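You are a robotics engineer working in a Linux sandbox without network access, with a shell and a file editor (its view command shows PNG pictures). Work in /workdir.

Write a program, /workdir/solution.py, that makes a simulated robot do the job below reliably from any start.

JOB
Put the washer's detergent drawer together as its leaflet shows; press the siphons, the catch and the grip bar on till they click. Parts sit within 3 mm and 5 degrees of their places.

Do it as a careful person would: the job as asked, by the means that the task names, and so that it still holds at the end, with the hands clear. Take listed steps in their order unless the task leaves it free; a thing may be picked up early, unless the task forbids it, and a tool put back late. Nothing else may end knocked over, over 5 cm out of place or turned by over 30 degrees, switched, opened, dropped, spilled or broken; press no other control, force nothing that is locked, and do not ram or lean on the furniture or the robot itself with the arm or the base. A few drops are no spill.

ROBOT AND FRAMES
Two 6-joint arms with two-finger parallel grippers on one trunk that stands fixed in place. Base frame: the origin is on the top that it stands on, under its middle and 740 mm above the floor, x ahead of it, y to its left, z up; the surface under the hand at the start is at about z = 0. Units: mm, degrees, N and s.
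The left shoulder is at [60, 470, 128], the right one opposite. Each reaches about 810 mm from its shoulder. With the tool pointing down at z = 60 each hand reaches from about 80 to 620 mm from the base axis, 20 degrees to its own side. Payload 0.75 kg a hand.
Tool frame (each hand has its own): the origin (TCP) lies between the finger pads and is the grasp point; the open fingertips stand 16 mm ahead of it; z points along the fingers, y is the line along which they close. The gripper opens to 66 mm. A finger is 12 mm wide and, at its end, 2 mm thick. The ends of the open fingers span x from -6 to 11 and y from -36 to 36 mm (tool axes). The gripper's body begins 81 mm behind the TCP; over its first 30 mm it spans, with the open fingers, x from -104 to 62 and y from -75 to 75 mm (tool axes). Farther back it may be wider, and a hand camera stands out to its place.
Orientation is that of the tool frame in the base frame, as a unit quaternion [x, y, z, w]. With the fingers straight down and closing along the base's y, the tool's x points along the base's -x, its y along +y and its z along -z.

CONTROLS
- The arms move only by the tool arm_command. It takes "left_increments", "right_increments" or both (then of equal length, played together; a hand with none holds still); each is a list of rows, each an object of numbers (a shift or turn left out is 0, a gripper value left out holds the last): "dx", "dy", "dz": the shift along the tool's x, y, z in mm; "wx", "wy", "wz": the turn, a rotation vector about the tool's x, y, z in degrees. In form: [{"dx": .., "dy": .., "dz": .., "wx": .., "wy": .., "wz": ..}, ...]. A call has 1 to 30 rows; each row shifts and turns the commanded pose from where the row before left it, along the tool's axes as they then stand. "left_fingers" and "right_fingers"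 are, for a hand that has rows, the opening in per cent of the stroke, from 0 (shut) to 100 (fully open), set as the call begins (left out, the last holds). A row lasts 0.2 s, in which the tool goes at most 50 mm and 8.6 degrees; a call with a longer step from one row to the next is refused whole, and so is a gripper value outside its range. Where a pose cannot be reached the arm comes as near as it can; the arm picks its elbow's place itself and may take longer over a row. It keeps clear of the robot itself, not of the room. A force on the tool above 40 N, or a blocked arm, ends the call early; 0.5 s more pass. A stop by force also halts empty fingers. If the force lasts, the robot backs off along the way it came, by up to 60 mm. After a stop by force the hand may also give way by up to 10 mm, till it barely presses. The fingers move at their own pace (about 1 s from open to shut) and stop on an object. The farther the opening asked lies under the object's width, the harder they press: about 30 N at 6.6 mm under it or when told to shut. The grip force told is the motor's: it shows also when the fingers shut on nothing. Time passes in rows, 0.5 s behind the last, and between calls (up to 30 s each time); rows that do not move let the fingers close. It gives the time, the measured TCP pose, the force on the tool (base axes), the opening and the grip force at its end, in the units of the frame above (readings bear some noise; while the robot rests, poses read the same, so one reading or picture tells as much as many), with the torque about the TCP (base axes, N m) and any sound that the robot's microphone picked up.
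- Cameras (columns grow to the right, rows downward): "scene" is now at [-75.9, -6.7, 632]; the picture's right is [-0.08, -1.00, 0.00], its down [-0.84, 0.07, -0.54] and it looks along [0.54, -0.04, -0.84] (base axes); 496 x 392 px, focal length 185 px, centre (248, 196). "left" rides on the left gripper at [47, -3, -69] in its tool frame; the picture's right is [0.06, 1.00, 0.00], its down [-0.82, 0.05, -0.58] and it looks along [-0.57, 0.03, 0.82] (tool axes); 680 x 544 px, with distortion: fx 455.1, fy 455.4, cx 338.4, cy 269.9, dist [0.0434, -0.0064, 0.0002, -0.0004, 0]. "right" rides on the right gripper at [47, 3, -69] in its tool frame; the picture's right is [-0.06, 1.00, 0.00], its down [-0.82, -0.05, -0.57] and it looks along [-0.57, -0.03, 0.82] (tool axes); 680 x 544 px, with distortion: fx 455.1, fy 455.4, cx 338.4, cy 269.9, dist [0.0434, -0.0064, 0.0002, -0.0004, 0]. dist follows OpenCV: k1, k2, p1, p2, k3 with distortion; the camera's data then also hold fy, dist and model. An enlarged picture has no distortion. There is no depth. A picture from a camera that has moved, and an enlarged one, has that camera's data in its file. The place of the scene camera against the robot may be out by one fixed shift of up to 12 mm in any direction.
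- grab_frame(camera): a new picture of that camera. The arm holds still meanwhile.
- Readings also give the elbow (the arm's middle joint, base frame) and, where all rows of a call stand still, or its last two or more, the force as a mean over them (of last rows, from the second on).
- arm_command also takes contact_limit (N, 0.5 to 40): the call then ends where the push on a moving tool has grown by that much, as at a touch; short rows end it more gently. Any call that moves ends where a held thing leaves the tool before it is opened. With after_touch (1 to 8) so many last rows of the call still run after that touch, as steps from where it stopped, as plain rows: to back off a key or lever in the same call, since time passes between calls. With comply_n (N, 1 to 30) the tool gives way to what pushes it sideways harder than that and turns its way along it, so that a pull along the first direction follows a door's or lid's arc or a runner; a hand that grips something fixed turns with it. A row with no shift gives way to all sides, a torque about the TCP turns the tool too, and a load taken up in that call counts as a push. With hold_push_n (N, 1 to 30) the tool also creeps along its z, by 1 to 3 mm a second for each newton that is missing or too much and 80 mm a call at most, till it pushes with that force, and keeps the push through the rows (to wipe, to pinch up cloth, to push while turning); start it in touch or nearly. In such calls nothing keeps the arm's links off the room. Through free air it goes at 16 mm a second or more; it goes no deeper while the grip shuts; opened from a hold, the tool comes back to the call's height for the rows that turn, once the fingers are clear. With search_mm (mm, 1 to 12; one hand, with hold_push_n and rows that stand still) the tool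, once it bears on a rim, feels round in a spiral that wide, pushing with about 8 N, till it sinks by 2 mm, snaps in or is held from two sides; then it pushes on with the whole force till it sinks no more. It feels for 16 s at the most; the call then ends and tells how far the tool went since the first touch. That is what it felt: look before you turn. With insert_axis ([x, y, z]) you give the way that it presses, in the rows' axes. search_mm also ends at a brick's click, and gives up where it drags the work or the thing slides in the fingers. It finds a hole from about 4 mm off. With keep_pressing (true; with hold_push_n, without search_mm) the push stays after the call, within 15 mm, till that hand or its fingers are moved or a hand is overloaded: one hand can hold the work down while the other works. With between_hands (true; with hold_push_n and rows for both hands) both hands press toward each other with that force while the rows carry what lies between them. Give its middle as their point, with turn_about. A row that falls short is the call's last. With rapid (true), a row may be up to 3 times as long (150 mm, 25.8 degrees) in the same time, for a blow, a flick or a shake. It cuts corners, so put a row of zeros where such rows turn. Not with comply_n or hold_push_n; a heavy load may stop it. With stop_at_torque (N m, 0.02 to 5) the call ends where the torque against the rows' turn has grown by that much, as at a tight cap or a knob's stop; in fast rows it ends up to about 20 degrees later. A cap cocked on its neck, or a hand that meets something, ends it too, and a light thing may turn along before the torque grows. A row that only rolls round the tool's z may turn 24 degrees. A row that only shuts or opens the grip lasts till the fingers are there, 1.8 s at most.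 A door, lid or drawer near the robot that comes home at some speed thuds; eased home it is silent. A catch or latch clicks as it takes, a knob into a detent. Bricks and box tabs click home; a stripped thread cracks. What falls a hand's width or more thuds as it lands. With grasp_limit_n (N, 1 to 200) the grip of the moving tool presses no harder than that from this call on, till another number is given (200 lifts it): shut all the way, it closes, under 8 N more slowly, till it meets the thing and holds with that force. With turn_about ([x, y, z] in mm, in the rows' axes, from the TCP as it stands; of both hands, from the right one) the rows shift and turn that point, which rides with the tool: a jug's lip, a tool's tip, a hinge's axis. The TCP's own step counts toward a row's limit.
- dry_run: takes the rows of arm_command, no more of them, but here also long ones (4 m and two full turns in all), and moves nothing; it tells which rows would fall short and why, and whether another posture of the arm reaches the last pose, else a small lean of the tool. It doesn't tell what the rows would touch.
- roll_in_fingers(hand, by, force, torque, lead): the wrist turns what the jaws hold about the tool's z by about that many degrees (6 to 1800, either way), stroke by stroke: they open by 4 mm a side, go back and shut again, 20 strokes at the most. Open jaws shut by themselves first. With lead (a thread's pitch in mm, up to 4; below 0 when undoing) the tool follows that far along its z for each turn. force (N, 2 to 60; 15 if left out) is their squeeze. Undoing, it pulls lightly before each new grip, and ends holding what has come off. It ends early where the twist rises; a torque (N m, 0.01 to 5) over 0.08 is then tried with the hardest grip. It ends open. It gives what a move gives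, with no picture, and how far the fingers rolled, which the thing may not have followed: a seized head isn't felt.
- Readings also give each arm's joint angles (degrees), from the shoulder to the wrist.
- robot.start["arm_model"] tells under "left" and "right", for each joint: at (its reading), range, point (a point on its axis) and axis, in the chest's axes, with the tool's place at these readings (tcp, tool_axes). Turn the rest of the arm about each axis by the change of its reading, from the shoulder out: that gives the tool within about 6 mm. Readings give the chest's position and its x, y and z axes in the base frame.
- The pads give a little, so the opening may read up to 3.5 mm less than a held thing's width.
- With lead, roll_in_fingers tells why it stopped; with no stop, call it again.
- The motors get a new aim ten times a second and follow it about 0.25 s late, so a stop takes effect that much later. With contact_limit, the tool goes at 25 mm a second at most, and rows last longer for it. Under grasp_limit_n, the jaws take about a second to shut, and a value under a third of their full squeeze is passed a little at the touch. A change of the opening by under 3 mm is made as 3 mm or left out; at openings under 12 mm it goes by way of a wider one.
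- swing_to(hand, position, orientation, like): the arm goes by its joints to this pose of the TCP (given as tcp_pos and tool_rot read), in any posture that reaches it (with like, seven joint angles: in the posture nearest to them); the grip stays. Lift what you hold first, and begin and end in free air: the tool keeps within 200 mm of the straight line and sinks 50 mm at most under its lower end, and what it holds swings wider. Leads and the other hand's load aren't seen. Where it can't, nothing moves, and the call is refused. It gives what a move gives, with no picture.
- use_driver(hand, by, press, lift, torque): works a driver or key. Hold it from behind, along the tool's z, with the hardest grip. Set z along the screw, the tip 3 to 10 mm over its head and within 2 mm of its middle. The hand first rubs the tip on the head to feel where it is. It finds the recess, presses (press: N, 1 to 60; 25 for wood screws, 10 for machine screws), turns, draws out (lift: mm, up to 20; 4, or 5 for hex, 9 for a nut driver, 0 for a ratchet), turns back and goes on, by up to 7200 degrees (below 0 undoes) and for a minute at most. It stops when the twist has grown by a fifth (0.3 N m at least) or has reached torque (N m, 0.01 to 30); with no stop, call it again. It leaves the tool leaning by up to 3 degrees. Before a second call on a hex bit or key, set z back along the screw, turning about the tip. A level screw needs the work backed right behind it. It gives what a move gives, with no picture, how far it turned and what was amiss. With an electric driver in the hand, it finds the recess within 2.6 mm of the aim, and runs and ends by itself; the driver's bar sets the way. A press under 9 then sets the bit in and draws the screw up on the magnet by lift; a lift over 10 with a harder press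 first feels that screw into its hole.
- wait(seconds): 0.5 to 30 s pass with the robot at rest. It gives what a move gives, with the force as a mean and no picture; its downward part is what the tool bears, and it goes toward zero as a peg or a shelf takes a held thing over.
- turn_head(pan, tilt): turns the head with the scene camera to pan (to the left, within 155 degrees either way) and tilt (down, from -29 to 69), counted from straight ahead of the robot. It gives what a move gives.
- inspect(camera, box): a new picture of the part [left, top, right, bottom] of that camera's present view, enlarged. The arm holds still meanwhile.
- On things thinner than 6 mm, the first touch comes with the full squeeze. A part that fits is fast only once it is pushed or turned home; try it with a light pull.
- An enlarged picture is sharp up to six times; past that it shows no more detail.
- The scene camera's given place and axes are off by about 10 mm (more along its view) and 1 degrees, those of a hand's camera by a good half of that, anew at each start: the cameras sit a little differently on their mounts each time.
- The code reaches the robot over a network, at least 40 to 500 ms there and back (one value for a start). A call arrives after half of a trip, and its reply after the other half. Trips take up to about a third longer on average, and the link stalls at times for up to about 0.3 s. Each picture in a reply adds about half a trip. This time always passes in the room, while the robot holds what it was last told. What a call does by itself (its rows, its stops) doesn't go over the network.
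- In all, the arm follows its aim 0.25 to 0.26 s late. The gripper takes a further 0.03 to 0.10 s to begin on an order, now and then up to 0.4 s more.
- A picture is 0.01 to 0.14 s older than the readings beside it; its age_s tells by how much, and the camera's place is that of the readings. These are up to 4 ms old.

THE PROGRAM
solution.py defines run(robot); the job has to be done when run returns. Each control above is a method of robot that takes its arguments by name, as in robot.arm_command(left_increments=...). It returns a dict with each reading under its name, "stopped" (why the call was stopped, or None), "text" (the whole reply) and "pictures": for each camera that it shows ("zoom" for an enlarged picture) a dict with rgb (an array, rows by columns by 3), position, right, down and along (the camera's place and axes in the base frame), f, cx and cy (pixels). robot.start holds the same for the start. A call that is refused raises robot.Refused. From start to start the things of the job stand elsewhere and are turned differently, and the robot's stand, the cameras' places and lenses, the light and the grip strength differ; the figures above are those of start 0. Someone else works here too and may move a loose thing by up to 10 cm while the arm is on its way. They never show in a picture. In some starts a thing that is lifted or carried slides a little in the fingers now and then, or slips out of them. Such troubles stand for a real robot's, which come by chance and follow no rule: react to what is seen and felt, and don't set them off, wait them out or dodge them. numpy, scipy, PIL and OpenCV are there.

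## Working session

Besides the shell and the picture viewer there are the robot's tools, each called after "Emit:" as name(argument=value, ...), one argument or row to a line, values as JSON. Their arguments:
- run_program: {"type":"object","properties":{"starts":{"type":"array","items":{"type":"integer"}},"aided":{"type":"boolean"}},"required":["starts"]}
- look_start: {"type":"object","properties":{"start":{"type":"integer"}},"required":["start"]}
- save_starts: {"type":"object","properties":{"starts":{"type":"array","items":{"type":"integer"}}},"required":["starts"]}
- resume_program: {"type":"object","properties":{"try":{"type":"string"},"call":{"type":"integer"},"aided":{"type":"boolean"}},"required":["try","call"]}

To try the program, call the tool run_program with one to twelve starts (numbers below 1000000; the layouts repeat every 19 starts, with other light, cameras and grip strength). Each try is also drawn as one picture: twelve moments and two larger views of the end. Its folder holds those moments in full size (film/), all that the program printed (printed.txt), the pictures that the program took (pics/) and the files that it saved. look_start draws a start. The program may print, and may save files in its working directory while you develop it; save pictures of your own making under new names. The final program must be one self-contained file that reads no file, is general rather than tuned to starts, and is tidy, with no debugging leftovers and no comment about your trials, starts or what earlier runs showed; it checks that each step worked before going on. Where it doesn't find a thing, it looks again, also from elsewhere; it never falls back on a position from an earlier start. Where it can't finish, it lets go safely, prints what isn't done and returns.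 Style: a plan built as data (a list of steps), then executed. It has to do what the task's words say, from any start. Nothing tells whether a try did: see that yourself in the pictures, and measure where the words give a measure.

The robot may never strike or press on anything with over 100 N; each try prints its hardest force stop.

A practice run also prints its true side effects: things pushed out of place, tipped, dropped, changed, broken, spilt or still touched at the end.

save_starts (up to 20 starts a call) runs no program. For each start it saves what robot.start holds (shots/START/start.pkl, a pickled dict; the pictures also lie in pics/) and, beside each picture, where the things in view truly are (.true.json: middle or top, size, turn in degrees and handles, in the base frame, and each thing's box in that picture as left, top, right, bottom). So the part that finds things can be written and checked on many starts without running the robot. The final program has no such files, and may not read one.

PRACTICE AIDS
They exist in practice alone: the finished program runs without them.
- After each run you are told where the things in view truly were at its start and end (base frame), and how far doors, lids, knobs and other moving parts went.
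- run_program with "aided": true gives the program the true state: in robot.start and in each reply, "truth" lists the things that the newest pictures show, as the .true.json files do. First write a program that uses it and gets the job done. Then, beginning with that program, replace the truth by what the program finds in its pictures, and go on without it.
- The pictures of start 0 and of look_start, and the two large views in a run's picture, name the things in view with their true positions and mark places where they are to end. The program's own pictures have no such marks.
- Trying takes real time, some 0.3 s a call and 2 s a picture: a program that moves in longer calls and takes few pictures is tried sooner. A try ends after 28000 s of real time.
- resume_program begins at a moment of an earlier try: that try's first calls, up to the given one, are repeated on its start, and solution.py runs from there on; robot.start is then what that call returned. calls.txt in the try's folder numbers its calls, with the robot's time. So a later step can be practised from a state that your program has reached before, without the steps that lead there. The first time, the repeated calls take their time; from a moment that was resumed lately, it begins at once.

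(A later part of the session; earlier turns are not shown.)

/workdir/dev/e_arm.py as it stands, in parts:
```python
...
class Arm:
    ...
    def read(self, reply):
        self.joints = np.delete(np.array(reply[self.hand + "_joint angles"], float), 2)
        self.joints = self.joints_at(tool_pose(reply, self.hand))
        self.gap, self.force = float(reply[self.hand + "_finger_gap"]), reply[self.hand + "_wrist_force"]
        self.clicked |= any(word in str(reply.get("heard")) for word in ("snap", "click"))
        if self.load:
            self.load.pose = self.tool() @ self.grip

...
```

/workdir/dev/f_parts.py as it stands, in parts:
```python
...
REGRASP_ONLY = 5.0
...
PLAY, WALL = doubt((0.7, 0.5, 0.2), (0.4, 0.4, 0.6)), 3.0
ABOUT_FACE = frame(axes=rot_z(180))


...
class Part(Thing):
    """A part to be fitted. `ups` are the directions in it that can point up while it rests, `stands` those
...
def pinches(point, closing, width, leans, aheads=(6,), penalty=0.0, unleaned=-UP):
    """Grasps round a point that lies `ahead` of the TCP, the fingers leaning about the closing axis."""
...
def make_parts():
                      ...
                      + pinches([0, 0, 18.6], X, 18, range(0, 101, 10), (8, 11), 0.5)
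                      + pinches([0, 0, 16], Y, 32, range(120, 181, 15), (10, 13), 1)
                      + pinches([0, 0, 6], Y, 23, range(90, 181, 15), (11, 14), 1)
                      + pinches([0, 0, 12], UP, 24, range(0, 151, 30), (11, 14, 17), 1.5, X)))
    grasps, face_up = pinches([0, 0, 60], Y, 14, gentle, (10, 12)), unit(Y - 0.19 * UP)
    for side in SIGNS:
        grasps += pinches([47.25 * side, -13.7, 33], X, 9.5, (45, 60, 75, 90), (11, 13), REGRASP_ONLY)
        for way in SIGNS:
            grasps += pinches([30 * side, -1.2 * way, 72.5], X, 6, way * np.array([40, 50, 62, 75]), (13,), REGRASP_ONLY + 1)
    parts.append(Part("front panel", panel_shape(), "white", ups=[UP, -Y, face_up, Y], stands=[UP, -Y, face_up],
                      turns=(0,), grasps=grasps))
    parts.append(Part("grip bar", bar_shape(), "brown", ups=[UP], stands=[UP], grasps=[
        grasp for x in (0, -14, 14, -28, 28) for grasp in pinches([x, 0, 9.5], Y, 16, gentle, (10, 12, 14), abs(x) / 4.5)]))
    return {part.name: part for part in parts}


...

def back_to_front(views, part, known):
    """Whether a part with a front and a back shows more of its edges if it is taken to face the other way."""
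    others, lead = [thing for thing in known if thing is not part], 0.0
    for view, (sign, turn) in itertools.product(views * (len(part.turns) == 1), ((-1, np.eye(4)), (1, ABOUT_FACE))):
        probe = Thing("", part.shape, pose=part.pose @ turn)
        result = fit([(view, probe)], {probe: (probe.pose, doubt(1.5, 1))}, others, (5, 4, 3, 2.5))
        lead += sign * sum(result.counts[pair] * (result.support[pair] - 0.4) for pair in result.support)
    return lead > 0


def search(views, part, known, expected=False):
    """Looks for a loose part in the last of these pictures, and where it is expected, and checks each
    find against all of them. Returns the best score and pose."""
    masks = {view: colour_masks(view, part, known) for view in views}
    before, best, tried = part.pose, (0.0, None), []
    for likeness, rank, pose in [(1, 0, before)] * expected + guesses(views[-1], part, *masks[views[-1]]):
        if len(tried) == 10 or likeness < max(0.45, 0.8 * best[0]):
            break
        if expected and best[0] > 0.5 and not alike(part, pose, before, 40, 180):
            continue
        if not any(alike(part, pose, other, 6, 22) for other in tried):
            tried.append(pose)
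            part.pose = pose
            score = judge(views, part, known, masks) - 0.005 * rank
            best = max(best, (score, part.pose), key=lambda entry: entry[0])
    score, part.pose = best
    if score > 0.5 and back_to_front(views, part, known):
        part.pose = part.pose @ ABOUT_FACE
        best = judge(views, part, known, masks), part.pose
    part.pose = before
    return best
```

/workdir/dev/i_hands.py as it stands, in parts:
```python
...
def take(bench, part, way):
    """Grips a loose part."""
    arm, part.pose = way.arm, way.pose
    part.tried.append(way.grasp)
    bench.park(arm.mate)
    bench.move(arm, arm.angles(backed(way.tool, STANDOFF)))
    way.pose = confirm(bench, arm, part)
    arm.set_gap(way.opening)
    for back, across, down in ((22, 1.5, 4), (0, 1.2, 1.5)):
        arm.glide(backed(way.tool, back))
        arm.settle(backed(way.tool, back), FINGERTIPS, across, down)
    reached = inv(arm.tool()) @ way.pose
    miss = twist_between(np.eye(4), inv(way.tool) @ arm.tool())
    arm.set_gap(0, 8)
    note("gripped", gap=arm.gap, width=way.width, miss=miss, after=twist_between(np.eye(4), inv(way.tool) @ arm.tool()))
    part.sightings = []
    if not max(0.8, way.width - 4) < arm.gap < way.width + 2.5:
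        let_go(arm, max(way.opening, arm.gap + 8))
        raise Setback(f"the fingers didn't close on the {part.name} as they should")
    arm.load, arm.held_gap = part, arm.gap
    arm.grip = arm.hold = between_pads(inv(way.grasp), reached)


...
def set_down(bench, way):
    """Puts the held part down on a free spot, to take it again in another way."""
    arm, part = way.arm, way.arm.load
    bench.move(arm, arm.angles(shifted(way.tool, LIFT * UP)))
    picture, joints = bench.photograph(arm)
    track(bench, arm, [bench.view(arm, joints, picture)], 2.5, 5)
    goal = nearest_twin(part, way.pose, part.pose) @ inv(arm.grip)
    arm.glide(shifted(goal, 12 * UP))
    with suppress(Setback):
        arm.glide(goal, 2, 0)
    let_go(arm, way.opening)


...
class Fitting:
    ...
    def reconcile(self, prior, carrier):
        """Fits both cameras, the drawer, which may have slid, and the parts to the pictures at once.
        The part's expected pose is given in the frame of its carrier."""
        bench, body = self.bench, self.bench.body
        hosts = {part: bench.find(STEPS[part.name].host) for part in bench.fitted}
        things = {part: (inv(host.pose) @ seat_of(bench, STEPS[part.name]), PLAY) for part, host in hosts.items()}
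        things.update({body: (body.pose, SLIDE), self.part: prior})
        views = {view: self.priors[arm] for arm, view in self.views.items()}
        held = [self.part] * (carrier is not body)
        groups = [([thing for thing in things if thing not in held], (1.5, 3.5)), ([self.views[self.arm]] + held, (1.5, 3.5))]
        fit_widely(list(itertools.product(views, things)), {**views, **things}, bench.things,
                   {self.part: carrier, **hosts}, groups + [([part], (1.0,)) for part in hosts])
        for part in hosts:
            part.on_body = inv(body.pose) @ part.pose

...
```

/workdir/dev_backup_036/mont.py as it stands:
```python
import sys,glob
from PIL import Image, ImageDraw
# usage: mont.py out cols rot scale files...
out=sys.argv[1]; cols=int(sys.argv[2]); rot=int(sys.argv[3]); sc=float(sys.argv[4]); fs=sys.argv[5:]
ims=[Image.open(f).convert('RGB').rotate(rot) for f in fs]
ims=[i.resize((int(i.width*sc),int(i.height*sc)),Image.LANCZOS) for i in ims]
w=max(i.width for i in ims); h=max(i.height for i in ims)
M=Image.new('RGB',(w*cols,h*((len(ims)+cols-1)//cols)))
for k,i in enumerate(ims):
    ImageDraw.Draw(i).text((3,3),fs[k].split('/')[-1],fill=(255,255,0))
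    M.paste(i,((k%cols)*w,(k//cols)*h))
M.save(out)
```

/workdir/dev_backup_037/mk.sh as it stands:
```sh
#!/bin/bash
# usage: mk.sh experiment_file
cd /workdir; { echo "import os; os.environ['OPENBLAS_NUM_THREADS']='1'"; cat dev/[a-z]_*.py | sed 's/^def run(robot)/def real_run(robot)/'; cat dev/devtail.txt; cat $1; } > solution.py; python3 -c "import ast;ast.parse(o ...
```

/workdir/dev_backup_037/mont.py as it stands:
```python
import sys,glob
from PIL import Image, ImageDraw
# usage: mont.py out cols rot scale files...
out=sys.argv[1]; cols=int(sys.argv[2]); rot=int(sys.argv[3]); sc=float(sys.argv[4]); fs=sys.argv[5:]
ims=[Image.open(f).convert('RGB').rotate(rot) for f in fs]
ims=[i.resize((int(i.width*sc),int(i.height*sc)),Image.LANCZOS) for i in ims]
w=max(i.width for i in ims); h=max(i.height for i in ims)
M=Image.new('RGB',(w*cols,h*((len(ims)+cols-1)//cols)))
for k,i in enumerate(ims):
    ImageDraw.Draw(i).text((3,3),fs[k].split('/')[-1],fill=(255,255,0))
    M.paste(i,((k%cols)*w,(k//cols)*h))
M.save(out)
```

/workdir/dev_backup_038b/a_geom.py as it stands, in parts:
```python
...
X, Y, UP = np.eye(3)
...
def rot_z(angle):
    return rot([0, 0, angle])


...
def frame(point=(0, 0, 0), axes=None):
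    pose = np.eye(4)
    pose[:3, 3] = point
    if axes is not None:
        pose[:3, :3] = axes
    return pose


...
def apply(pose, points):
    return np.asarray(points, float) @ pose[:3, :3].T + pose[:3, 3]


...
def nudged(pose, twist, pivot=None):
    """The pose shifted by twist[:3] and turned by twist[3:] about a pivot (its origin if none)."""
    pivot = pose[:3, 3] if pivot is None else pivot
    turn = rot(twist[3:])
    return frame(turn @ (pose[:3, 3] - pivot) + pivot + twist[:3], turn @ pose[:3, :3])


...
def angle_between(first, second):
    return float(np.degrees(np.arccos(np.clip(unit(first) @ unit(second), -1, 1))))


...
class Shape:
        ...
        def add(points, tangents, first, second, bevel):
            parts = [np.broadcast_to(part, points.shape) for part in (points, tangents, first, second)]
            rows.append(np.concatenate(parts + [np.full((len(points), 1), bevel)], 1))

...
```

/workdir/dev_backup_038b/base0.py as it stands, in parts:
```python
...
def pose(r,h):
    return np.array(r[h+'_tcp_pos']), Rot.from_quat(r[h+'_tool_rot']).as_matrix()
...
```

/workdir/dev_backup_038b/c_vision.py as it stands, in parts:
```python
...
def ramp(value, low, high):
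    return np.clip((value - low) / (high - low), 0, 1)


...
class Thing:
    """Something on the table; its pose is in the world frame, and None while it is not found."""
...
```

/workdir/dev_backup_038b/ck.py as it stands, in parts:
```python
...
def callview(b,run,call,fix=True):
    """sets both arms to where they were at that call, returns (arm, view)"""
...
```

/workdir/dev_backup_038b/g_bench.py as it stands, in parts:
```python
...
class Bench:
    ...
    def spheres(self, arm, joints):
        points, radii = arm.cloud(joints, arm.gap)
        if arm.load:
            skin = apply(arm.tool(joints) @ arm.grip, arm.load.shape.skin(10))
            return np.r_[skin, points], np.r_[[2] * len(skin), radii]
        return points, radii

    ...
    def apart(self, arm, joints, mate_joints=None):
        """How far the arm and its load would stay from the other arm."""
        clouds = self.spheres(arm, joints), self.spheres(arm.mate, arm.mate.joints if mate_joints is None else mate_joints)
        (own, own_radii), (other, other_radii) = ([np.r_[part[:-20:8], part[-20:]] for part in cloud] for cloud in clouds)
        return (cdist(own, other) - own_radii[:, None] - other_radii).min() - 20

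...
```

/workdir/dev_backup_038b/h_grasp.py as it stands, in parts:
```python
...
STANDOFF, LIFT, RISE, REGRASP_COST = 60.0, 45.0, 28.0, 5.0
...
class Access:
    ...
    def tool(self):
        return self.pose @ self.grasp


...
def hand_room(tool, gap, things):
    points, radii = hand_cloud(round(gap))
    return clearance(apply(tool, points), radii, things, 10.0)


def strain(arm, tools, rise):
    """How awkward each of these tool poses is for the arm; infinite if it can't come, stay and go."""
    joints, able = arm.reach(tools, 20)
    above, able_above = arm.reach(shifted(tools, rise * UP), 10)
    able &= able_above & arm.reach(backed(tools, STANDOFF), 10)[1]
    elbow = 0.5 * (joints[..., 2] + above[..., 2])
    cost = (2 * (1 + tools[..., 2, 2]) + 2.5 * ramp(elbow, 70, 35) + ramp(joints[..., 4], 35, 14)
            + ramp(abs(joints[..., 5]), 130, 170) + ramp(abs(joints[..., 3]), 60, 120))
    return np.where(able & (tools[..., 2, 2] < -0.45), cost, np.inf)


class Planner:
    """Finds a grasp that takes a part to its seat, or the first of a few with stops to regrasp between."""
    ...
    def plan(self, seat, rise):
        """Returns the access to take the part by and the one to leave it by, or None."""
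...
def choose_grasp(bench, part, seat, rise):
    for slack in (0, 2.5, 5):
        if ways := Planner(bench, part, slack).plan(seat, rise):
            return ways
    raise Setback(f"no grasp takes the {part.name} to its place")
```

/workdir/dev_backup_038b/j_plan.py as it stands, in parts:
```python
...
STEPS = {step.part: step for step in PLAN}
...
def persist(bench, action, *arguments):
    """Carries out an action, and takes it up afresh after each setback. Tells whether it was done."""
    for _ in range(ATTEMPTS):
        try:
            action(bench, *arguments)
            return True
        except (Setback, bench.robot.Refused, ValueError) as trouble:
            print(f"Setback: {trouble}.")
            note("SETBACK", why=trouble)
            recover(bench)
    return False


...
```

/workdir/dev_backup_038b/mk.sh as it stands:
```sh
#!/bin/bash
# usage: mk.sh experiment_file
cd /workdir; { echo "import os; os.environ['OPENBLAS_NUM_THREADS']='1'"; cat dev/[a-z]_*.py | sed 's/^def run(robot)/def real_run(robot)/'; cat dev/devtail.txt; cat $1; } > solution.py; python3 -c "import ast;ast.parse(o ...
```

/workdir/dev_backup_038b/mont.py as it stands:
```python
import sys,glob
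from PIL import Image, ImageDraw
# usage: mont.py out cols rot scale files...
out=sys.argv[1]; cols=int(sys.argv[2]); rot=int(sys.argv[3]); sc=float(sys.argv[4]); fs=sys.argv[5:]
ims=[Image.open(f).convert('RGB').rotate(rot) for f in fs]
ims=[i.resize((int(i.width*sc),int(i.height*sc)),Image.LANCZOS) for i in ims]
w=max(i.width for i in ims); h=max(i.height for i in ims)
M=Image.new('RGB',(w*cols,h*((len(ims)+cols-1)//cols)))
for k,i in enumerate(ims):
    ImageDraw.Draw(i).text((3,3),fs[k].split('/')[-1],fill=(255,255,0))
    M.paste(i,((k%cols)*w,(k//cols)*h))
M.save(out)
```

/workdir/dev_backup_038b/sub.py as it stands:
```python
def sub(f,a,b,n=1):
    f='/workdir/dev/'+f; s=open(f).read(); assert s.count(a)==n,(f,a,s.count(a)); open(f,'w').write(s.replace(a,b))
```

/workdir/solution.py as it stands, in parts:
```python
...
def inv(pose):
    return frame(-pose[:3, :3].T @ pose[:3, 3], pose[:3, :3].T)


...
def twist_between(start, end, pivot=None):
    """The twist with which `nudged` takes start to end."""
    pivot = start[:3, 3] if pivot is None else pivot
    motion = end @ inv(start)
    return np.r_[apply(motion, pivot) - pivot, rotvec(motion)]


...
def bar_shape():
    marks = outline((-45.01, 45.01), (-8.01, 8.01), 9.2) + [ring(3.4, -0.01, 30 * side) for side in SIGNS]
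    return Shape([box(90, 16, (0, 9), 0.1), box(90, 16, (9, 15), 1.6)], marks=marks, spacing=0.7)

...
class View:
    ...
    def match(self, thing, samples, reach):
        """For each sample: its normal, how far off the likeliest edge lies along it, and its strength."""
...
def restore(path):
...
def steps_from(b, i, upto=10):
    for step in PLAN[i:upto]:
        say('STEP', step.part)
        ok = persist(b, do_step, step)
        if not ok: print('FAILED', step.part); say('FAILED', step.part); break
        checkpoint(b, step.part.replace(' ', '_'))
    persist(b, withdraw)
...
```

```bash
cd /workdir; python3 dev/sm.py 040 | cut -c1-220 | head -120; cat dev/drops2.txt; cat /tmp/flat.py; cat dev/ck.py
```

```text
== 040_start105 [650 1498s] CH
  survey           s s s s s s s s
  long divider     @43 L.71 L.85 P(l,30/30) p.81 G-1.1 64 54 50 45 42 36 0 C.85[0.5 0.3]
  liquid flap      @89 L.77 L.71 P(l,10/10) p.77 G-0.8 
     !@103 STOPPED inject liquid flap [-69.5 309.7 84.9]
       
     !@108 SETBACK why=dropped
       L.74 L.71 P(l,10/10) p.60 G-0.8 w w 63 54 45 41 w w 3 -0 C.80[0.9 0.3]
  short divider    @152 L.81 L.81 P(l,40/40) p.75 G-1.0 
     !@167 STOPPED inject short divider [-130.4 309.5 84.6]
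       
     !@172 SETBACK why=dropped
       L.84 L.82 P(l,40/40) p.77 G-1.0 65~61 51 44 34 -0 C.80[0.5 0.2]
  softener cup     @216 L.89 L.90 P(r,45/50) p.88 G-0.8 
     !@236 STOPPED inject softener cup [170.6 -279.1 74.8]
       
     !@241 SETBACK why=dropped
       L.85 L.88 P(r,38/40) p.81 G-0.8 65 52 45 19 13 8 10~7 -0 C.83[0.4 0.1]
  bleach cup       @290 L.84 L.88 P(r,30/30) p.83 G-0.8 
     !@304 STOPPED inject bleach cup [-27.0 -399.6 81.4]
       
     !@309 SETBACK why=dropped
       L.86 L.88 P(r,20/20) p.86 G-0.8 62 49 43 19 12 10 6 3 1 C.82[0.5 0.3]
  softener siphon  @359 L.72 L.79 P(r,33/50) p.73 G-1.4 42 34 28 25 +9 +16 <snap> +22 C.71[0.0 0.3]
  bleach siphon    @408 L.76 L.78 P(r,59/40) p.71 G-1.4 43 33 27 +9 <snap> +16 +22 C.76[0.0 0.2]
  release catch    @453 L.84 L.82 P(l*,39/50) p.81 G-1.1 L.82 L.84 P(r,10/10) p.89 G-1.1 27 17 10 6 +9 +16 <snap> +22 C.74[0.5 0.5]
  front panel      @528 L.85 L.82 P(l,10/10) p.81 G-0.7 
     !@545 STOPPED inject front panel [69.3 404.5 85.4]
       
     !@550 SETBACK why=dropped
       L.67 L.79 P(l,0/0) p.82 G-0.7 69 55 51 47 1 C.84[0.5 0.1]
  grip bar         @589 L.91 L.82 P(l,11/10) p.82 G-0.7 
     !@605 STOPPED inject grip bar [-21.0 341.9 59.6]
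       
     !@610 SETBACK why=dropped
       L.83 L.83 P(l,7/10) p.86 G-0.7 20~17 12 6 2 +9 <snap> +16 +22 C.81[0.1 0.8]
== 040_start106 [679 1611s] CH
  survey           s s s s s s s s
  long divider     @43 L.77 L.88 P(r,30/30) p.78 G-1.1 61 52 46 43 39 1 -0 C.81[0.5 0.6]
  liquid flap      @88 L.78 L.71 P(l,10/10) p.77 G-0.8 
     !@101 STOPPED inject liquid flap [-70.9 309.1 83.9]
       
     !@106 SETBACK why=dropped
       L.79 L.77 P(l,11/10) p.77 G-0.6 62 51 46 40 -1 C.72[1.2 0.6]
  short divider    @148 L.82 L.81 P(l,40/40) p.73 G-0.8 
     !@162 STOPPED inject short divider [-131.0 309.3 86.7]
       
     !@167 SETBACK why=dropped
       L.82 L.83 P(l,40/40) p.71 G-0.8 65 48 40 0 C.87[1.2 0.3]
  softener cup     @208 L.83 L.86 P(r,50/50) p.89 G-0.8 
     !@224 STOPPED inject softener cup [80.9 -242.7 82.2]
       
     !@229 SETBACK why=dropped
       L.82 L.82 P(r,40/40) p.76 G-0.8 64 49 44 16 10 6 0 C.84[0.7 0.1]
  bleach cup       @278 L.87 L.90 P(r,30/30) p.83 G-0.8 
     !@292 STOPPED inject bleach cup [-3.27 -230.1 85.6]
       
     !@297 SETBACK why=dropped
       L.79 L.89 P(r,30/30) p.90 G-0.8 62 52 46 42 19 11 8 2 0 C.80[1.0 0.1]
  softener siphon  @346 L.81 L.79 P(r,40/40) p.87 G-1.4 
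     !@362 STOPPED inject softener siphon [142.3 -314.4 59.5]
       
     !@367 SETBACK why=dropped
       L.80 L.80 P(r,40/40) p.73 G-1.4 45 34 26 +9 <snap> +16 +22 C.72[0.1 0.2]
  bleach siphon    @409 L.80 L.81 P(r,40/50) p.87 G-1.4 
     !@429 STOPPED inject bleach siphon [101.7 -379.7 66.7]
       
     !@434 SETBACK why=dropped
       L.82 L.81 P(r*,0/0) p.78 G-1.4 L.79 L.81 P(l,41/40) p.87 G-1.4 44 33 26 +9 +16 <snap> +22 C.84[0.1 0.3]
  release catch    @501 L.84 L.85 L.82 L.86 P(r,51/40) p.69 G-1.2 22 w 16 w w 10 w w 6 +9 <snap> +16 +22 C.74[0.7 0.8]
  front panel      @556 L.81 L.88 P(l,10/10) p.83 G-0.8 
     !@570 STOPPED inject front panel [58.7 238.1 88.2]
       
     !@575 SETBACK why=dropped
       L.77 L.86 P(l,0/0) p.87 G-0.8 66 58 53 46 2 0 C.89[0.4 0.1]
  grip bar         @616 L.78 L.80 P(l,10/10) p.88 G-0.6 
     !@629 STOPPED inject grip bar [116.9 382.4 58.8]
       
     !@634 SETBACK why=dropped
       L.79 L.80 P(l,4/0) p.76 G-0.6 24 12 6 1 +9 +16 <snap> +22 C.86[0.3 1.0]
== 040_start107 [664 1509s] CH
  survey           s s s s s s s s
  long divider     @43 L.76 L.88 P(l,30/30) p.82 G-1.2 
     !@54 STOPPED inject long divider [-138.1 -1.04 74.5]
       
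     !@59 SETBACK why=dropped
       L.51 L.80 L.83 P(r,30/30) p.94 G-1.2 62 50 46 43 39 1 0 C.85[0.2 0.5]
  liquid flap      @108 L.78 L.71 P(l,20/20) p.83 G-0.7 
     !@120 STOPPED inject liquid flap [-71.8 310.6 84.2]
       
     !@125 SETBACK why=dropped
       L.74 L.72 P(l,20/20) p.71 G-0.7 65 50 45 40 -1 C.86[1.0 0.2]
  short divider    @165 L.82 L.80 P(l,40/40) p.73 G-0.9 
     !@179 STOPPED inject short divider [-130.6 310.8 86.1]
       
     !@184 SETBACK why=dropped
       L.79 L.81 P(l,40/40) p.77 G-0.9 65 50 42 38 3 0 C.81[0.9 0.8]
  softener cup     @230 L.88 L.92 P(r,34/50) f.00 p.07 
     !@241 SETBACK why=the softener cup isn't where it was
       L.82 L.90 P(r,40/40) p.88 G-0.9 61 49 43 20 12 5 2 -0 C.85[0.7 0.2]
  bleach cup       @297 L.87 L.90 P(r,30/30) p.72 G-0.9 63 52 45 19 12 9 0 C.79[0.8 0.1]
  softener siphon  @347 L.80 L.82 P(r,40/40) p.84 G-1.5 42 33 25 +9 +16 <snap> +22 C.88[0.1 0.4]
  bleach siphon    @392 L.78 L.81 P(r,43/30) p.85 G-1.5 44 34 30 25 +9 +16 <snap> +22 C.80[0.1 0.6]
  release catch    @441 L.84 L.83 P(r,37/40) p.83 G-0.9 
     !@461 STOPPED inject release catch [-195.8 -127.0 55.1]
       
     !@466 SETBACK why=dropped
       L.82 L.82 P(r*,1/0) p.69 G-1.2 L.81 L.83 P(r,48/30) p.83 G-1.2 24 15 10 6 +9 <snap> +16 +22 C.86[0.5 1.1]
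  front panel      @536 L.80 L.88 P(l,10/10) p.91 G-0.9 
     !@550 STOPPED inject front panel [85.8 261.2 86.8]
       
     !@555 SETBACK why=dropped
       L.80 L.88 P(l,0/0) p.88 G-0.9 68 57 53 49 45 2 0 C.90[0.5 0.2]
  grip bar         @599 L.86 L.82 P(l,1/0) p.84 G-0.8 
     !@614 STOPPED inject grip bar [147.1 331.1 58.4]
       
     !@619 SETBACK why=dropped
       L.73 L.75 P(l,24/30) p.74 G-0.8 28 13 8 6 2 +9 <snap> +16 +22 C.86[0.2 0.9]
== 040_start108 [697 1820s] CH
  survey           s s s s s s s s
def dev_run(robot):
    global lift, ATTEMPTS
    ATTEMPTS = 4
    rng = np.random.default_rng(int(abs(robot.start['left_tcp_pos'][0]) * 1000 + robot.start['pictures']['left']['rgb'].sum()) % 2**31)
    odds = {'long divider': 0.4, 'liquid flap': 1, 'short divider': 1, 'front panel': 1, 'grip bar': 1}
    todo = {s.part for s in PLAN if rng.random() < odds.get(s.part, 0.5)}
    say('DROPS', todo)
    _lift = lift
    def lift(bench, s, least):
        _lift(bench, s, least)
        if s.load and s.load.name in todo and least == LIFT:
            todo.discard(s.load.name)
            say('STOPPED inject', s.load.name, fmt(s.load.middle))
            s.send([s.aim] * 3, **{s.hand + '_fingers': min(100, (s.gap + 12) / .66)})
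            s.send([s.aim] * 6, **{s.hand + '_fingers': 0})
            part, s.load = s.load, None
            recover(bench)
            checkpoint(bench, 'dropped_' + part.name.replace(' ', '_'))
            raise Setback('dropped')
    b = Bench(robot)
    if persist(b, Bench.survey):
        checkpoint(b, 'survey'); failed = set()
        for step in PLAN:
            if step.host in failed or ('long divider' in failed and step.part in RACKS): continue
            say('STEP', step.part)
            if not persist(b, do_step, step):
                print('FAILED', step.part); say('FAILED', step.part); failed.add(step.part); persist(b, withdraw)
            checkpoint(b, step.part.replace(' ', '_'))
        persist(b, withdraw)
exec(open('/workdir/dev/ck.py').read())
b=restore('/workdir/runs/039_start95/ck_survey.pkl')
def tr(name,pose,tag):
    p=b.parts[name]; old=p.pose; p.pose=pose; st=STEPS[name]; t=time.time()
    try:
        a,c=choose_grasp(b,p,b.find(st.host).pose@frame(st.seat),st.lips[0]+RISE)
        print(name,tag,a.arm.hand,a.width,'final',c.final,'leans %.0f %.0f'%(angle_between(a.tool[:3,2],-UP),angle_between(c.tool[:3,2],-UP)),'tight %.1f %.1f'%(a.tightness,c.tightness),'open',a.opening,c.opening,'%.0fs'%(time.time()-t))
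    except Setback as e: print(name,tag,e)
    p.pose=old
p=b.parts['long divider']
tr('long divider',p.pose,'rack')
for yaw in (0,180,20):
    for x in (-97,-200): tr('long divider',resting(p.shape,-X,yaw,(x,0)),'ribs up %d %d'%(yaw,x))
b.parts['long divider'].pose=b.body.pose@frame(STEPS['long divider'].seat)
for n,spot in (('liquid flap',(-70,265)),('liquid flap',(-30,350)),('short divider',(-130,360))):
    for yaw in range(0,360,60): tr(n,resting(b.parts[n].shape,Y,yaw,spot),'flat %d'%yaw)
# offline: load a checkpoint
src="import os\n"+''.join(open(f).read() for f in sorted(__import__('glob').glob('/workdir/dev/[a-z]_*.py')))+open('/workdir/dev/devtail.txt').read()
exec(compile(src,'all','exec'))
exec(open('/workdir/dev/off.py').read().replace("for f in sorted(glob.glob('/workdir/dev/[a-z]_*.py')): exec(compile(open(f).read(),f,'exec'))",""))
DEV['robot']=None
def note(*a,**k): print(a[0],' '.join('%s=%s' % (x, fmt(y)) for x, y in k.items()))
def offview(b,arm,path):
    pic=loadpic(path); j=arm.joints_at(camera_pose(pic)@inv(arm.told_mount))
    arm.joints=inverse(arm.hand,camera_pose(pic)@inv(arm.told_mount))[0]; 
    return pic,arm.joints
def callpic(run,call):
    n=[int(l.split()[0]) for l in open(f'/workdir/runs/{run}/calls.txt') if 'inspect' in l]
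    return sorted(glob.glob(f'/workdir/runs/{run}/pics/*_zoom.png'),key=lambda f:int(f.split('/')[-1].split('_')[0]))[n.index(call)]
def callview(b,run,call,fix=True):
    """sets both arms to where they were at that call, returns (arm, view)"""
    L=pickle.load(open(f'/workdir/runs/{run}/log.pkl','rb'))
    e=[x for x in L if x[0]==call][0]; arm=b.arms[e[2]['camera']=='right']
    r=[x for x in L if x[0]<call and 'left_tcp_pos' in x[3]][-1][3]
    for a in b.arms: a.read(r)
    pic=loadpic(callpic(run,call)); j=arm.joints_at(camera_pose(pic)@inv(arm.told_mount))
    return arm,(b.fix(arm,pic,j) if fix else b.view(arm,j,pic))
```

```bash
cd /workdir; grep -n -B12 -A6 "out of the right arm\|short of its aim" runs/040_start109/dev.txt | cut -c1-260 | head -120
```

```text
329-[368 955s] sight score=(0.81 0.85)
330-[368 955s] v162_check score=0.81 loose=-0.06 off=[0.18 0.01 -0.10 0.11 -0.54 0.00]
331-[368 955s] v163_check 
332-[368 955s] CHECKPOINT softener_siphon call 368 cpu 107
333-[368 955s] STEP bleach siphon
334-[372 968s] v164_fix score=0.77 off=[0.20 -0.19 -0.29 -0.00 0.00 0.05]
335-[372 968s] v165_locate score=0.76 moved=[-0.42 -0.44 0.42 -2.01 3.84 -2.73] at=[-27.0 -416.5 14.1]
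336-[375 976s] v166_fix score=0.92 off=[-0.12 -0.19 -0.18 -0.07 0.04 -0.01]
337-[375 976s] v167_locate score=0.75 moved=[-0.73 0.10 -0.01 0.05 -0.10 0.02] at=[-27.4 -416.9 14.5]
338-[375 976s] plan part=bleach siphon hand=right final=True leans=(44.66 49.58) width=16 joints=[65.6 36.6 77.8 -54.7 56.6 -85.0]
339-[380 990s] v168_fix score=0.87 off=[-0.05 -0.56 0.81 0.02 0.24 0.12]
340-[380 990s] v169_pregrasp score=0.76 all=0.86 colour=0.90 n=119 moved=[0.16 0.00 0.04 -0.04 0.06 0.06] arm=[0.23 -0.59 -0.14]
341:[381 994s] SETBACK why=the way is out of the right arm's reach
342-[385 1006s] v170_fix score=0.88 off=[-0.33 1.03 0.59 -0.05 -0.11 0.09]
343-[385 1006s] v171_locate score=0.65 moved=[0.27 0.39 -0.06 -0.14 0.25 0.36] at=[-28.0 -416.8 14.5]
344-[388 1014s] v172_fix score=0.84 off=[0.01 0.26 0.55 -0.11 -0.01 0.01]
345-[388 1014s] v173_locate score=0.70 moved=[0.08 -0.34 -0.31 0.09 -0.17 -0.30] at=[-27.7 -416.4 14.5]
346-[388 1014s] plan part=bleach siphon hand=right final=True leans=(44.49 49.58) width=16 joints=[65.6 37.0 76.8 -55.7 57.2 95.1]
347-[392 1032s] STOPPED an: row 4 (row 4: the arm would meet the robot's body; short by 3.0 mm and 1.0 degrees)
348:[393 1033s] SETBACK why=the right arm was short of its aim
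349-[396 1040s] v174_fix score=0.89 off=[-0.15 0.24 1.05 -0.02 0.05 0.12]
350-[396 1040s] v175_locate score=0.75 moved=[-0.12 0.22 1.57 0.04 -0.08 -0.25] at=[-27.6 -416.8 14.1]
351-[399 1048s] v176_fix score=0.92 off=[-0.14 0.15 -0.33 -0.05 0.05 -0.05]
352-[399 1048s] v177_locate score=0.74 moved=[-0.54 -0.20 -1.08 0.06 -0.12 0.16] at=[-27.8 -416.6 15.7]
353-[399 1048s] plan part=bleach siphon hand=right final=True leans=(44.71 49.58) width=16 joints=[65.3 37.3 76.6 -55.8 56.9 95.1]
354-[402 1061s] STOPPED an: row 14 (row 14: the arm would meet the robot's body; short by 4.0 mm and 3.0 degrees)
355:[403 1062s] SETBACK why=the right arm was short of its aim
356-[405 1067s] v178_fix score=0.89 off=[-0.24 0.31 1.19 -0.03 0.06 0.13]
357-[405 1067s] v179_locate score=0.76 moved=[0.51 0.27 1.40 -0.09 0.16 -0.08] at=[-28.3 -416.8 14.6]
358-[408 1075s] v180_fix score=0.92 off=[-0.11 0.07 -0.26 -0.04 0.04 -0.04]
359-[408 1075s] v181_locate score=0.75 moved=[-0.66 -0.26 -1.33 0.07 -0.14 0.04] at=[-27.8 -416.5 16.0]
360-[408 1075s] plan part=bleach siphon hand=right final=True leans=(44.68 49.58) width=16 joints=[65.6 36.6 77.8 -54.8 56.6 -85.0]
361-[412 1086s] v182_fix score=0.88 off=[-0.15 -0.72 0.69 0.02 0.17 0.14]
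```

```bash
cd /workdir; cat > /tmp/j.py <<'E'
import pickle,numpy as np
L=pickle.load(open('runs/040_start109/log.pkl','rb'))
for e in L:
    if e[0] in (379,380,381,391,392,393,401,402,403,411,412,413,414,415,416,417) and 'right_joint angles' in e[3]:
        print(e[0],e[1],e[3]['right_joint angles'],e[3]['right_tcp_pos'],e[3].get('stopped'))
E
python3 /tmp/j.py; grep -n -A40 "STEP front panel" runs/040_start112/dev.txt | cut -c1-230 | head -70; grep -h "meet the robot" runs/03[6-9]*/dev.txt | wc -l
```

```text
379 arm_command [-31.5, -16.7, 0.0, 154.9, 65.6, 49.3, -102.2] [311.6, -462.5, 69.8] None
381 arm_command [-31.5, -16.6, 0.0, 154.9, 65.6, 49.3, -102.3] [312.0, -462.7, 70.1] None
391 arm_command [-31.6, -32.4, 0.0, 154.3, 63.5, 49.6, 78.8] [317.0, -468.2, 128.6] None
392 arm_command [-31.7, -17.9, 0.0, 154.3, 63.8, 49.7, 78.5] [311.7, -465.3, 74.5] None
393 swing_to [-32.4, -17.8, 0.0, 154.2, 63.8, 50.2, 78.1] [311.7, -466.8, 75.1] None
401 arm_command [-2.4, -30.8, 0.0, 146.9, 26.2, 50.8, 64.2] [281.9, -410.9, 104.1] None
402 arm_command [-29.8, -15.6, 0.0, 153.6, 61.9, 49.3, 76.9] [309.8, -459.0, 65.4] None
403 swing_to [-29.8, -15.6, 0.0, 153.6, 61.9, 49.2, 76.9] [309.8, -459.3, 65.2] None
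411 arm_command [-31.5, -16.0, 0.0, 154.4, 64.4, 50.0, -101.0] [311.0, -461.8, 68.9] None
413 arm_command [-31.3, -16.0, 0.0, 154.3, 64.3, 50.0, -100.7] [311.0, -461.3, 68.8] None
414 arm_command [-23.1, -7.5, 0.0, 154.4, 77.6, 42.1, -109.8] [332.4, -443.9, 41.9] None
415 arm_command [-18.6, -2.7, 0.0, 154.4, 87.3, 38.8, -117.3] [342.7, -433.3, 26.3] None
416 arm_command [-18.6, -2.6, 0.0, 154.4, 87.7, 38.8, -117.7] [343.4, -433.5, 26.4] None
417 arm_command [-18.5, -14.0, 0.0, 151.8, 70.9, 41.1, -96.0] [342.4, -433.7, 70.9] None
410:[462 1022s] STEP front panel
411-[465 1029s] v196_fix score=0.93 off=[0.39 -0.32 0.66 -0.01 0.05 0.09]
412-[465 1029s] v197_locate score=0.80 moved=[-0.62 -0.58 0.72 -0.18 0.30 -0.22] at=[152.8 270.1 46.3]
413-[467 1037s] v198_fix score=0.91 off=[0.02 -0.52 0.24 0.02 -0.01 0.07]
414-[467 1037s] v199_locate score=0.81 moved=[0.34 -0.56 -0.55 0.03 0.17 -0.13] at=[152.1 269.5 47.0]
415-[467 1037s] plan part=front panel hand=left final=True leans=(9.95 10.01) width=14 joints=[43.2 31.0 73.7 2.88 84.4 -141.4]
416-[470 1045s] v200_fix score=0.90 off=[0.29 0.00 0.11 -0.03 -0.03 0.08]
417-[470 1045s] v201_pregrasp score=0.89 all=0.88 colour=0.97 n=162 moved=[-0.63 0.27 0.80 0.04 -0.03 0.00] arm=[-0.14 -0.25 -0.37]
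418-[475 1055s] gripped gap=13.20 width=14 miss=[0.83 0.16 -0.32 0.33 -0.07 -0.18] after=[0.36 1.40 1.61 -0.11 -0.10 0.08]
419-[476 1058s] STOPPED inject front panel [151.1 271.0 82.1]
420-[481 1067s] CHECKPOINT dropped_front_panel call 481 cpu 129
421-[481 1067s] SETBACK why=dropped
422-[484 1072s] v202_fix score=0.79 off=[0.68 -0.05 1.03 -0.01 0.10 0.05]
423-[484 1072s] v203_locate score=0.64 moved=[3.93 42.7 -67.4 -94.0 -3.30 9.3] at=[151.5 271.4 85.9]
424-[486 1080s] v204_fix score=0.89 off=[0.13 -0.47 -0.58 0.11 -0.07 0.08]
425-[486 1080s] v205_locate score=0.70 moved=[-1.29 -8.9 -2.67 -24.4 -8.5 -177.9] at=[155.4 314.1 18.5]
426-[486 1080s] SETBACK why=no grasp takes the front panel to its place
427-[488 1094s] v206_fix score=0.83 off=[0.14 -0.23 0.15 -0.02 -0.06 0.05]
428-[488 1094s] v207_locate score=0.77 moved=[-0.55 -0.11 0.27 0.27 0.17 0.06] at=[154.1 305.2 15.9]
429-[490 1099s] v208_fix score=0.90 off=[-0.12 -0.54 -0.22 0.05 -0.06 0.06]
430-[490 1099s] v209_locate score=0.71 moved=[0.76 -0.11 -0.21 -0.26 -0.11 -0.03] at=[153.5 305.1 16.1]
431-[490 1099s] SETBACK why=no grasp takes the front panel to its place
432-[492 1114s] v210_fix score=0.83 off=[-0.01 0.02 0.19 -0.00 -0.04 0.06]
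433-[492 1114s] v211_locate score=0.78 moved=[-0.78 0.09 0.27 0.34 0.14 0.06] at=[154.3 305.0 15.9]
434-[494 1120s] v212_fix score=0.90 off=[-0.30 -0.73 -0.39 0.07 -0.06 0.05]
435-[494 1120s] v213_locate score=0.71 moved=[0.85 -0.06 -0.31 -0.29 -0.10 -0.04] at=[153.5 305.1 16.2]
436-[494 1120s] SETBACK why=no grasp takes the front panel to its place
437-[494 1120s] FAILED front panel
438-[495 1134s] CHECKPOINT front_panel call 495 cpu 168
0
```

```bash
cd /workdir; python3 dev/mont.py /tmp/m.png 2 0 0.8 runs/040_start112/v207_locate.jpg runs/040_start112/v209_locate.jpg 2>&1 | tail -3
cat > /tmp/p112.py <<'E'
exec(open('/workdir/dev/ck.py').read())
b=restore('/workdir/runs/040_start112/ck_front_panel.pkl')
p=b.parts['front panel']; print(p.pose, p.middle)
st=STEPS['front panel']; seat=b.body.pose@frame(st.seat)
for slack in (0,2.5,5):
    pl=Planner(b,p,slack); t=time.time()
    r=pl.plan(seat,st.lips[0]+RISE); print(slack,r is not None,len(pl.poses),time.time()-t)
    c=pl.costs[0]; print(' finite at start after', np.isfinite(c).sum(), 'checked',len(pl.checked),[ (k,round(v.tightness,1)) for k,v in pl.checked.items() if k[0]==0][:20])
    pl=Planner(b,p,slack); pl.add(p.pose); print(' finite at start before',np.isfinite(pl.costs[0]).sum())
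    for h in np.flatnonzero(np.isfinite(pl.costs[0][:,0])):
        g,w,pen=pl.grasps[h%len(pl.grasps)]; T=p.pose@g
        print('   ',h,w,pen,'lean %.0f'%angle_between(T[:3,2],-UP),'shut %.1f'%hand_room(T,w,pl.others),[ (o.name,round(hand_room(T,w,[o]),1)) for o in pl.others if hand_room(T,w,[o])<3])
E
python3 /tmp/p112.py
```

```text
[[  0.99   0.1    0.13 149.94]
 [  0.13   0.01  -0.99 341.74]
 [ -0.1    1.    -0.01  19.57]
 [  0.     0.     0.     1.  ]] [154.37 305.02  15.89]
0 False 122 3.147876739501953
 finite at start after 0 checked 2 [((0, 58, 0), inf), ((0, 59, 0), inf)]
 finite at start before 2
    58 6 7.2 lean 16 shut -1.0 [('leaflet', np.float64(-1.0))]
    59 6 7.2 lean 16 shut -5.6 [('leaflet', np.float64(-5.6))]
2.5 False 122 3.1900265216827393
 finite at start after 0 checked 2 [((0, 58, 0), inf), ((0, 59, 0), inf)]
 finite at start before 2
    58 6 7.2 lean 16 shut -1.0 [('leaflet', np.float64(-1.0))]
    59 6 7.2 lean 16 shut -5.6 [('leaflet', np.float64(-5.6))]
5 False 122 3.1319127082824707
 finite at start after 0 checked 2 [((0, 58, 0), inf), ((0, 59, 0), inf)]
 finite at start before 2
    58 6 7.2 lean 16 shut -1.0 [('leaflet', np.float64(-1.0))]
    59 6 7.2 lean 16 shut -5.6 [('leaflet', np.float64(-5.6))]
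```

View /tmp/m.png

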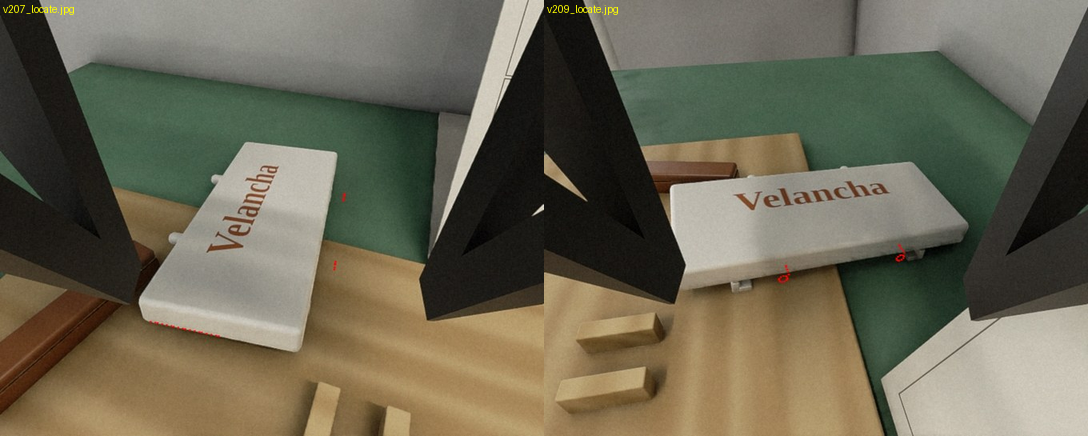

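```bash
cd /workdir; cp -r dev dev_backup_040; cat dev/sub.py; cat > /tmp/e.py <<'E'
exec(open('dev/sub.py').read())
sub('f_parts.py','''ABOUT_FACE = frame(axes=rot_z(180))
''','')
sub('f_parts.py','''def back_to_front(views, part, known):
    """Whether a part with a front and a back shows more of its edges if it is taken to face the other way."""
    others, lead = [thing for thing in known if thing is not part], 0.0
    for view, (sign, turn) in itertools.product(views * (len(part.turns) == 1), ((-1, np.eye(4)), (1, ABOUT_FACE))):
        probe = Thing("", part.shape, pose=part.pose @ turn)
''','''def turned_round(part):
    """The part's pose after a half turn, about its most upright axis, that leaves its main box in place."""
    axis, centre = np.eye(3)[np.abs(part.pose[2, :3]).argmax()], part.shape.boxes[0, :6].reshape(2, 3).mean(0)
    return part.pose @ nudged(np.eye(4), np.r_[0, 0, 0, 180 * axis], centre)


def back_to_front(views, part, known):
    """Whether a part with a front and a back shows more of its edges if it is taken to be turned round."""
    if len(part.turns) > 1:
        return False
    others, lead = [thing for thing in known if thing is not part], 0.0
    for view, (sign, pose) in itertools.product(views, ((-1, part.pose), (1, turned_round(part)))):
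        probe = Thing("", part.shape, pose=pose)
''')
sub('f_parts.py','part.pose = part.pose @ ABOUT_FACE','part.pose = turned_round(part)')
sub('h_grasp.py','''            + ramp(abs(joints[..., 5]), 130, 170) + ramp(abs(joints[..., 3]), 60, 120))''',
'''            + 4 * ramp(joints[..., 2], 138, 153) + ramp(abs(joints[..., 5]), 130, 170)
            + ramp(abs(joints[..., 3]), 60, 120))''')
E
python3 /tmp/e.py; grep -n ABOUT_FACE dev/*.py
cat > /tmp/p112.py <<'E'
exec(open('/workdir/dev/ck.py').read())
b=restore('/workdir/runs/040_start112/ck_dropped_front_panel.pkl')
p=b.parts['front panel']
views=[]
for call in (484,486,488,490):
    arm,v=callview(b,'040_start112',call)
    s,pose=search(views[-1:]+[v],p,b.things,True)
    print(call,s,pose[:3,2],pose[:3,1],apply(pose,p.shape.middle)); p.pose=pose; views.append(v)
st=STEPS['front panel']; seat=b.body.pose@frame(st.seat)
a,c=choose_grasp(b,p,seat,st.lips[0]+RISE); print(a.arm.hand,a.width,c.final,angle_between(a.tool[:3,2],-UP),angle_between(c.tool[:3,2],-UP),c.pose)
E
python3 /tmp/p112.py
```

```text
def sub(f,a,b,n=1):
    f='/workdir/dev/'+f; s=open(f).read(); assert s.count(a)==n,(f,a,s.count(a)); open(f,'w').write(s.replace(a,b))
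fix score=0.79 off=[0.68 -0.05 1.03 -0.01 0.10 0.05]
484 0.5852111606859948 [-0.13  0.99 -0.08] [-0.15 -0.1  -0.98] [156.84 314.62  23.16]
fix score=0.89 off=[0.12 -0.47 -0.57 0.10 -0.07 0.07]
486 0.7575302075944614 [-0.13  0.99  0.  ] [0.1  0.01 1.  ] [153.07 313.17  15.87]
fix score=0.83 off=[0.13 -0.24 0.16 -0.02 -0.06 0.05]
488 0.7729205282884324 [-0.13  0.99  0.01] [0.1  0.01 1.  ] [152.64 313.16  16.05]
fix score=0.90 off=[-0.12 -0.55 -0.20 0.05 -0.06 0.06]
490 0.7434420049373371 [-0.13  0.99  0.  ] [0.09 0.01 1.  ] [152.91 312.55  16.3 ]
left 6 False 40.21332565125934 49.99988540344361 [[  0.87  -0.5    0.    58.25]
 [  0.5    0.87  -0.   493.03]
 [  0.     0.     1.     0.  ]
 [  0.     0.     0.     1.  ]]
```

```bash
cd /workdir; cat > /tmp/e.py <<'E'
exec(open('dev/sub.py').read())
sub('j_plan.py','except (Setback, bench.robot.Refused, ValueError) as trouble:','except Exception as trouble:')
E
python3 /tmp/e.py; ls dev/*.txt | head -40; cat > dev/r112.txt <<'E'
def dev_run(robot):
    b = restore('/workdir/runs/040_start112/ck_dropped_front_panel.pkl')
    steps_from(b, 8)
E
grep -l restore dev/*.txt | head -5; cat $(grep -l "restore('" dev/*.txt | grep -v r112 | tail -1); dev/mk.sh dev/r112.txt; sed -n 478,484p runs/040_start112/calls.txt | cut -c1-120
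```

```text
dev/devtail.txt
dev/drops.txt
dev/drops2.txt
dev/full.txt
dev/plan_test.txt
dev/t_servo.txt
dev/devtail.txt
dev/r112.txt
478 1061.0 s arm_command
479 1062.2 s arm_command
480 1064.0 s arm_command
481 1066.6 s arm_command
482 1068.8 s arm_command
483 1072.2 s arm_command
484 1072.2 s inspect
```

Emit:
resume_program(
  try="040_start112",
  call=481,
)

```text
start 112: the program ran to its end; ended at 1387 s after 139 calls; force stops 0; side effects: none; picture: runs/041_start112/film.png
truly, at the start (base frame, mm): long divider middle [251.0, 0.0, 33.0], turned -90.0 degrees; short divider middle [259.0, 310.0, 40.0], turned -90.0 degrees; liquid flap middle [319.0, 310.0, 40.0], turned -90.0 degrees; softener cup middle [483.0, -240.0, 39.0], turned 96.0 degrees; bleach cup middle [378.0, -262.0, 39.0], turned 2.0 degrees; front panel middle [541.0, 270.0, 46.0], turned 97.0 degrees; softener siphon middle [496.0, -447.0, 13.0], turned -138.0 degrees; bleach siphon middle [349.0, -366.0, 22.0], turned -141.0 degrees; release catch middle [309.0, -317.0, 18.0], turned 100.0 degrees; grip bar middle [462.0, 356.0, 17.0], turned -104.0 degrees; drawer body middle [389.0, 4.0, 37.0], turned -90.0 degrees; detergent drawer board middle [379.0, 10.0, 12.0], turned -90.0 degrees; detergent drawer leaflet middle [649.0, 10.0, 133.0], turned -90.0 degrees
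truly, at the end (base frame, mm): long divider middle [391.0, -4.0, 39.0], turned -90.0 degrees; softener cup middle [422.0, 64.0, 45.0], turned 90.0 degrees; bleach cup middle [424.0, -15.0, 45.0], turned -90.0 degrees; front panel middle [389.0, 138.0, 48.0], turned -90.0 degrees; softener siphon middle [422.0, 64.0, 50.0], turned 74.0 degrees; release catch middle [424.0, -88.0, 60.0], turned 90.0 degrees; grip bar middle [389.0, 142.0, 85.0], turned -90.0 degrees; new impeller middle [239.0, -770.0, 13.0], turned -90.0 degrees
```

```bash
cd /workdir; cat > /tmp/e.py <<'E'
exec(open('dev/sub.py').read())
sub('i_hands.py','''    miss = twist_between(np.eye(4), inv(way.tool) @ arm.tool())
''','')
sub('i_hands.py','miss=miss, after=','after=')
sub('j_plan.py','''        with suppress(Setback):
            if bench.room''','''        with suppress(Setback, bench.robot.Refused):
            if bench.room''')
sub('f_parts.py','''            grasps += pinches([30 * side, -1.2 * way, 72.5], X, 6, way * np.array([40, 50, 62, 75]), (13,), REGRASP_ONLY + 1)
''','''            leans = way * np.array([40, 50, 62, 75])
            grasps += pinches([30 * side, -1.2 * way, 72.5], X, 6, leans, (13,), REGRASP_ONLY + 1)
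''')
sub('f_parts.py','''    parts.append(Part("grip bar", bar_shape(), "brown", ups=[UP], stands=[UP], grasps=[
        grasp for x in (0, -14, 14, -28, 28) for grasp in pinches([x, 0, 9.5], Y, 16, gentle, (10, 12, 14), abs(x) / 4.5)]))
''','''    grasps = [grasp for x in (0, -14, 14, -28, 28)
              for grasp in pinches([x, 0, 9.5], Y, 16, gentle, (10, 12, 14), abs(x) / 4.5)]
    parts.append(Part("grip bar", bar_shape(), "brown", ups=[UP], stands=[UP], grasps=grasps))
''')
sub('g_bench.py','''        clouds = self.spheres(arm, joints), self.spheres(arm.mate, arm.mate.joints if mate_joints is None else mate_joints)
        (own, own_radii), (other, other_radii) = ([np.r_[part[:-20:8], part[-20:]] for part in cloud] for cloud in clouds)
''','''        mate_joints = arm.mate.joints if mate_joints is None else mate_joints
        own, own_radii, other, other_radii = (
            np.r_[part[:-20:8], part[-20:]] for part in self.spheres(arm, joints) + self.spheres(arm.mate, mate_joints))
''')
sub('i_hands.py','''        groups = [([thing for thing in things if thing not in held], (1.5, 3.5)), ([self.views[self.arm]] + held, (1.5, 3.5))]
''','''        drawer, hand = [thing for thing in things if thing not in held], [self.views[self.arm]] + held
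        groups = [(drawer, (1.5, 3.5)), (hand, (1.5, 3.5))] + [([part], (1.0,)) for part in hosts]
''')
sub('i_hands.py','''{self.part: carrier, **hosts}, groups + [([part], (1.0,)) for part in hosts])''','''{self.part: carrier, **hosts}, groups)''')
E
python3 /tmp/e.py
cat > dev/final.py <<'E'
import glob,re,ast
src='\n\n\n'.join(open(f).read().strip('\n') for f in sorted(glob.glob('/workdir/dev/[a-z]_*.py')))+'\n'
src=''.join(l for l in src.splitlines(True) if not re.match(r'\s*(for .*: |if .*: )?note\(',l))
ast.parse(src)
open('/workdir/solution.py','w').write(src)
for i,l in enumerate(src.split('\n'),1):
    if len(l)>120 or l!=l.rstrip(): print(i,len(l),l)
print(len(src.split('\n')),'lines')
E
python3 dev/final.py; grep -n "note(" solution.py; python3 -m pyflakes solution.py 2>&1 | head; python3 - <<'E'
import ast,re,collections
src=open('/workdir/solution.py').read(); t=ast.parse(src)
words=collections.Counter(re.findall(r'[A-Za-z_]\w*',re.sub(r'"""(.|\n)*?"""','',re.sub(r'#.*','',src))))
print('once:',[w for w,c in words.items() if c==1 and any(isinstance(n,(ast.FunctionDef,ast.ClassDef)) and n.name==w or isinstance(n,ast.Name) and n.id==w and isinstance(n.ctx,ast.Store) or isinstance(n,ast.Attribute) and n.attr==w and isinstance(n.ctx,ast.Store) or isinstance(n,ast.alias) and n.name==w for n in ast.walk(t))])
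for f in ast.walk(t):
    if isinstance(f,ast.FunctionDef):
        loads={n.id for n in ast.walk(f) if isinstance(n,ast.Name) and isinstance(n.ctx,ast.Load)}
        st={n.id for n in ast.walk(f) if isinstance(n,ast.Name) and isinstance(n.ctx,ast.Store)}|{a.arg for a in f.args.args}
        u=st-loads-{'_','self'}
        if u: print(f.name,f.lineno,u)
attrs_l={n.attr for n in ast.walk(t) if isinstance(n,ast.Attribute) and isinstance(n.ctx,ast.Load)}
print('attrs stored only',{n.attr for n in ast.walk(t) if isinstance(n,ast.Attribute) and isinstance(n.ctx,ast.Store)}-attrs_l)
E
```

```text
1872 121         things, shut = self.others + [Thing("", self.part.shape, pose=way.pose)], hand_room(way.tool, width, self.others)
1899 121                     found += itertools.islice(filter(self.free, (resting(part.shape, up, yaw, s) for s in spots)), count)
2383 lines
python3.13: No module named pyflakes
once: ['numpy', 'rot_x', 'run']
attrs stored only set()
```

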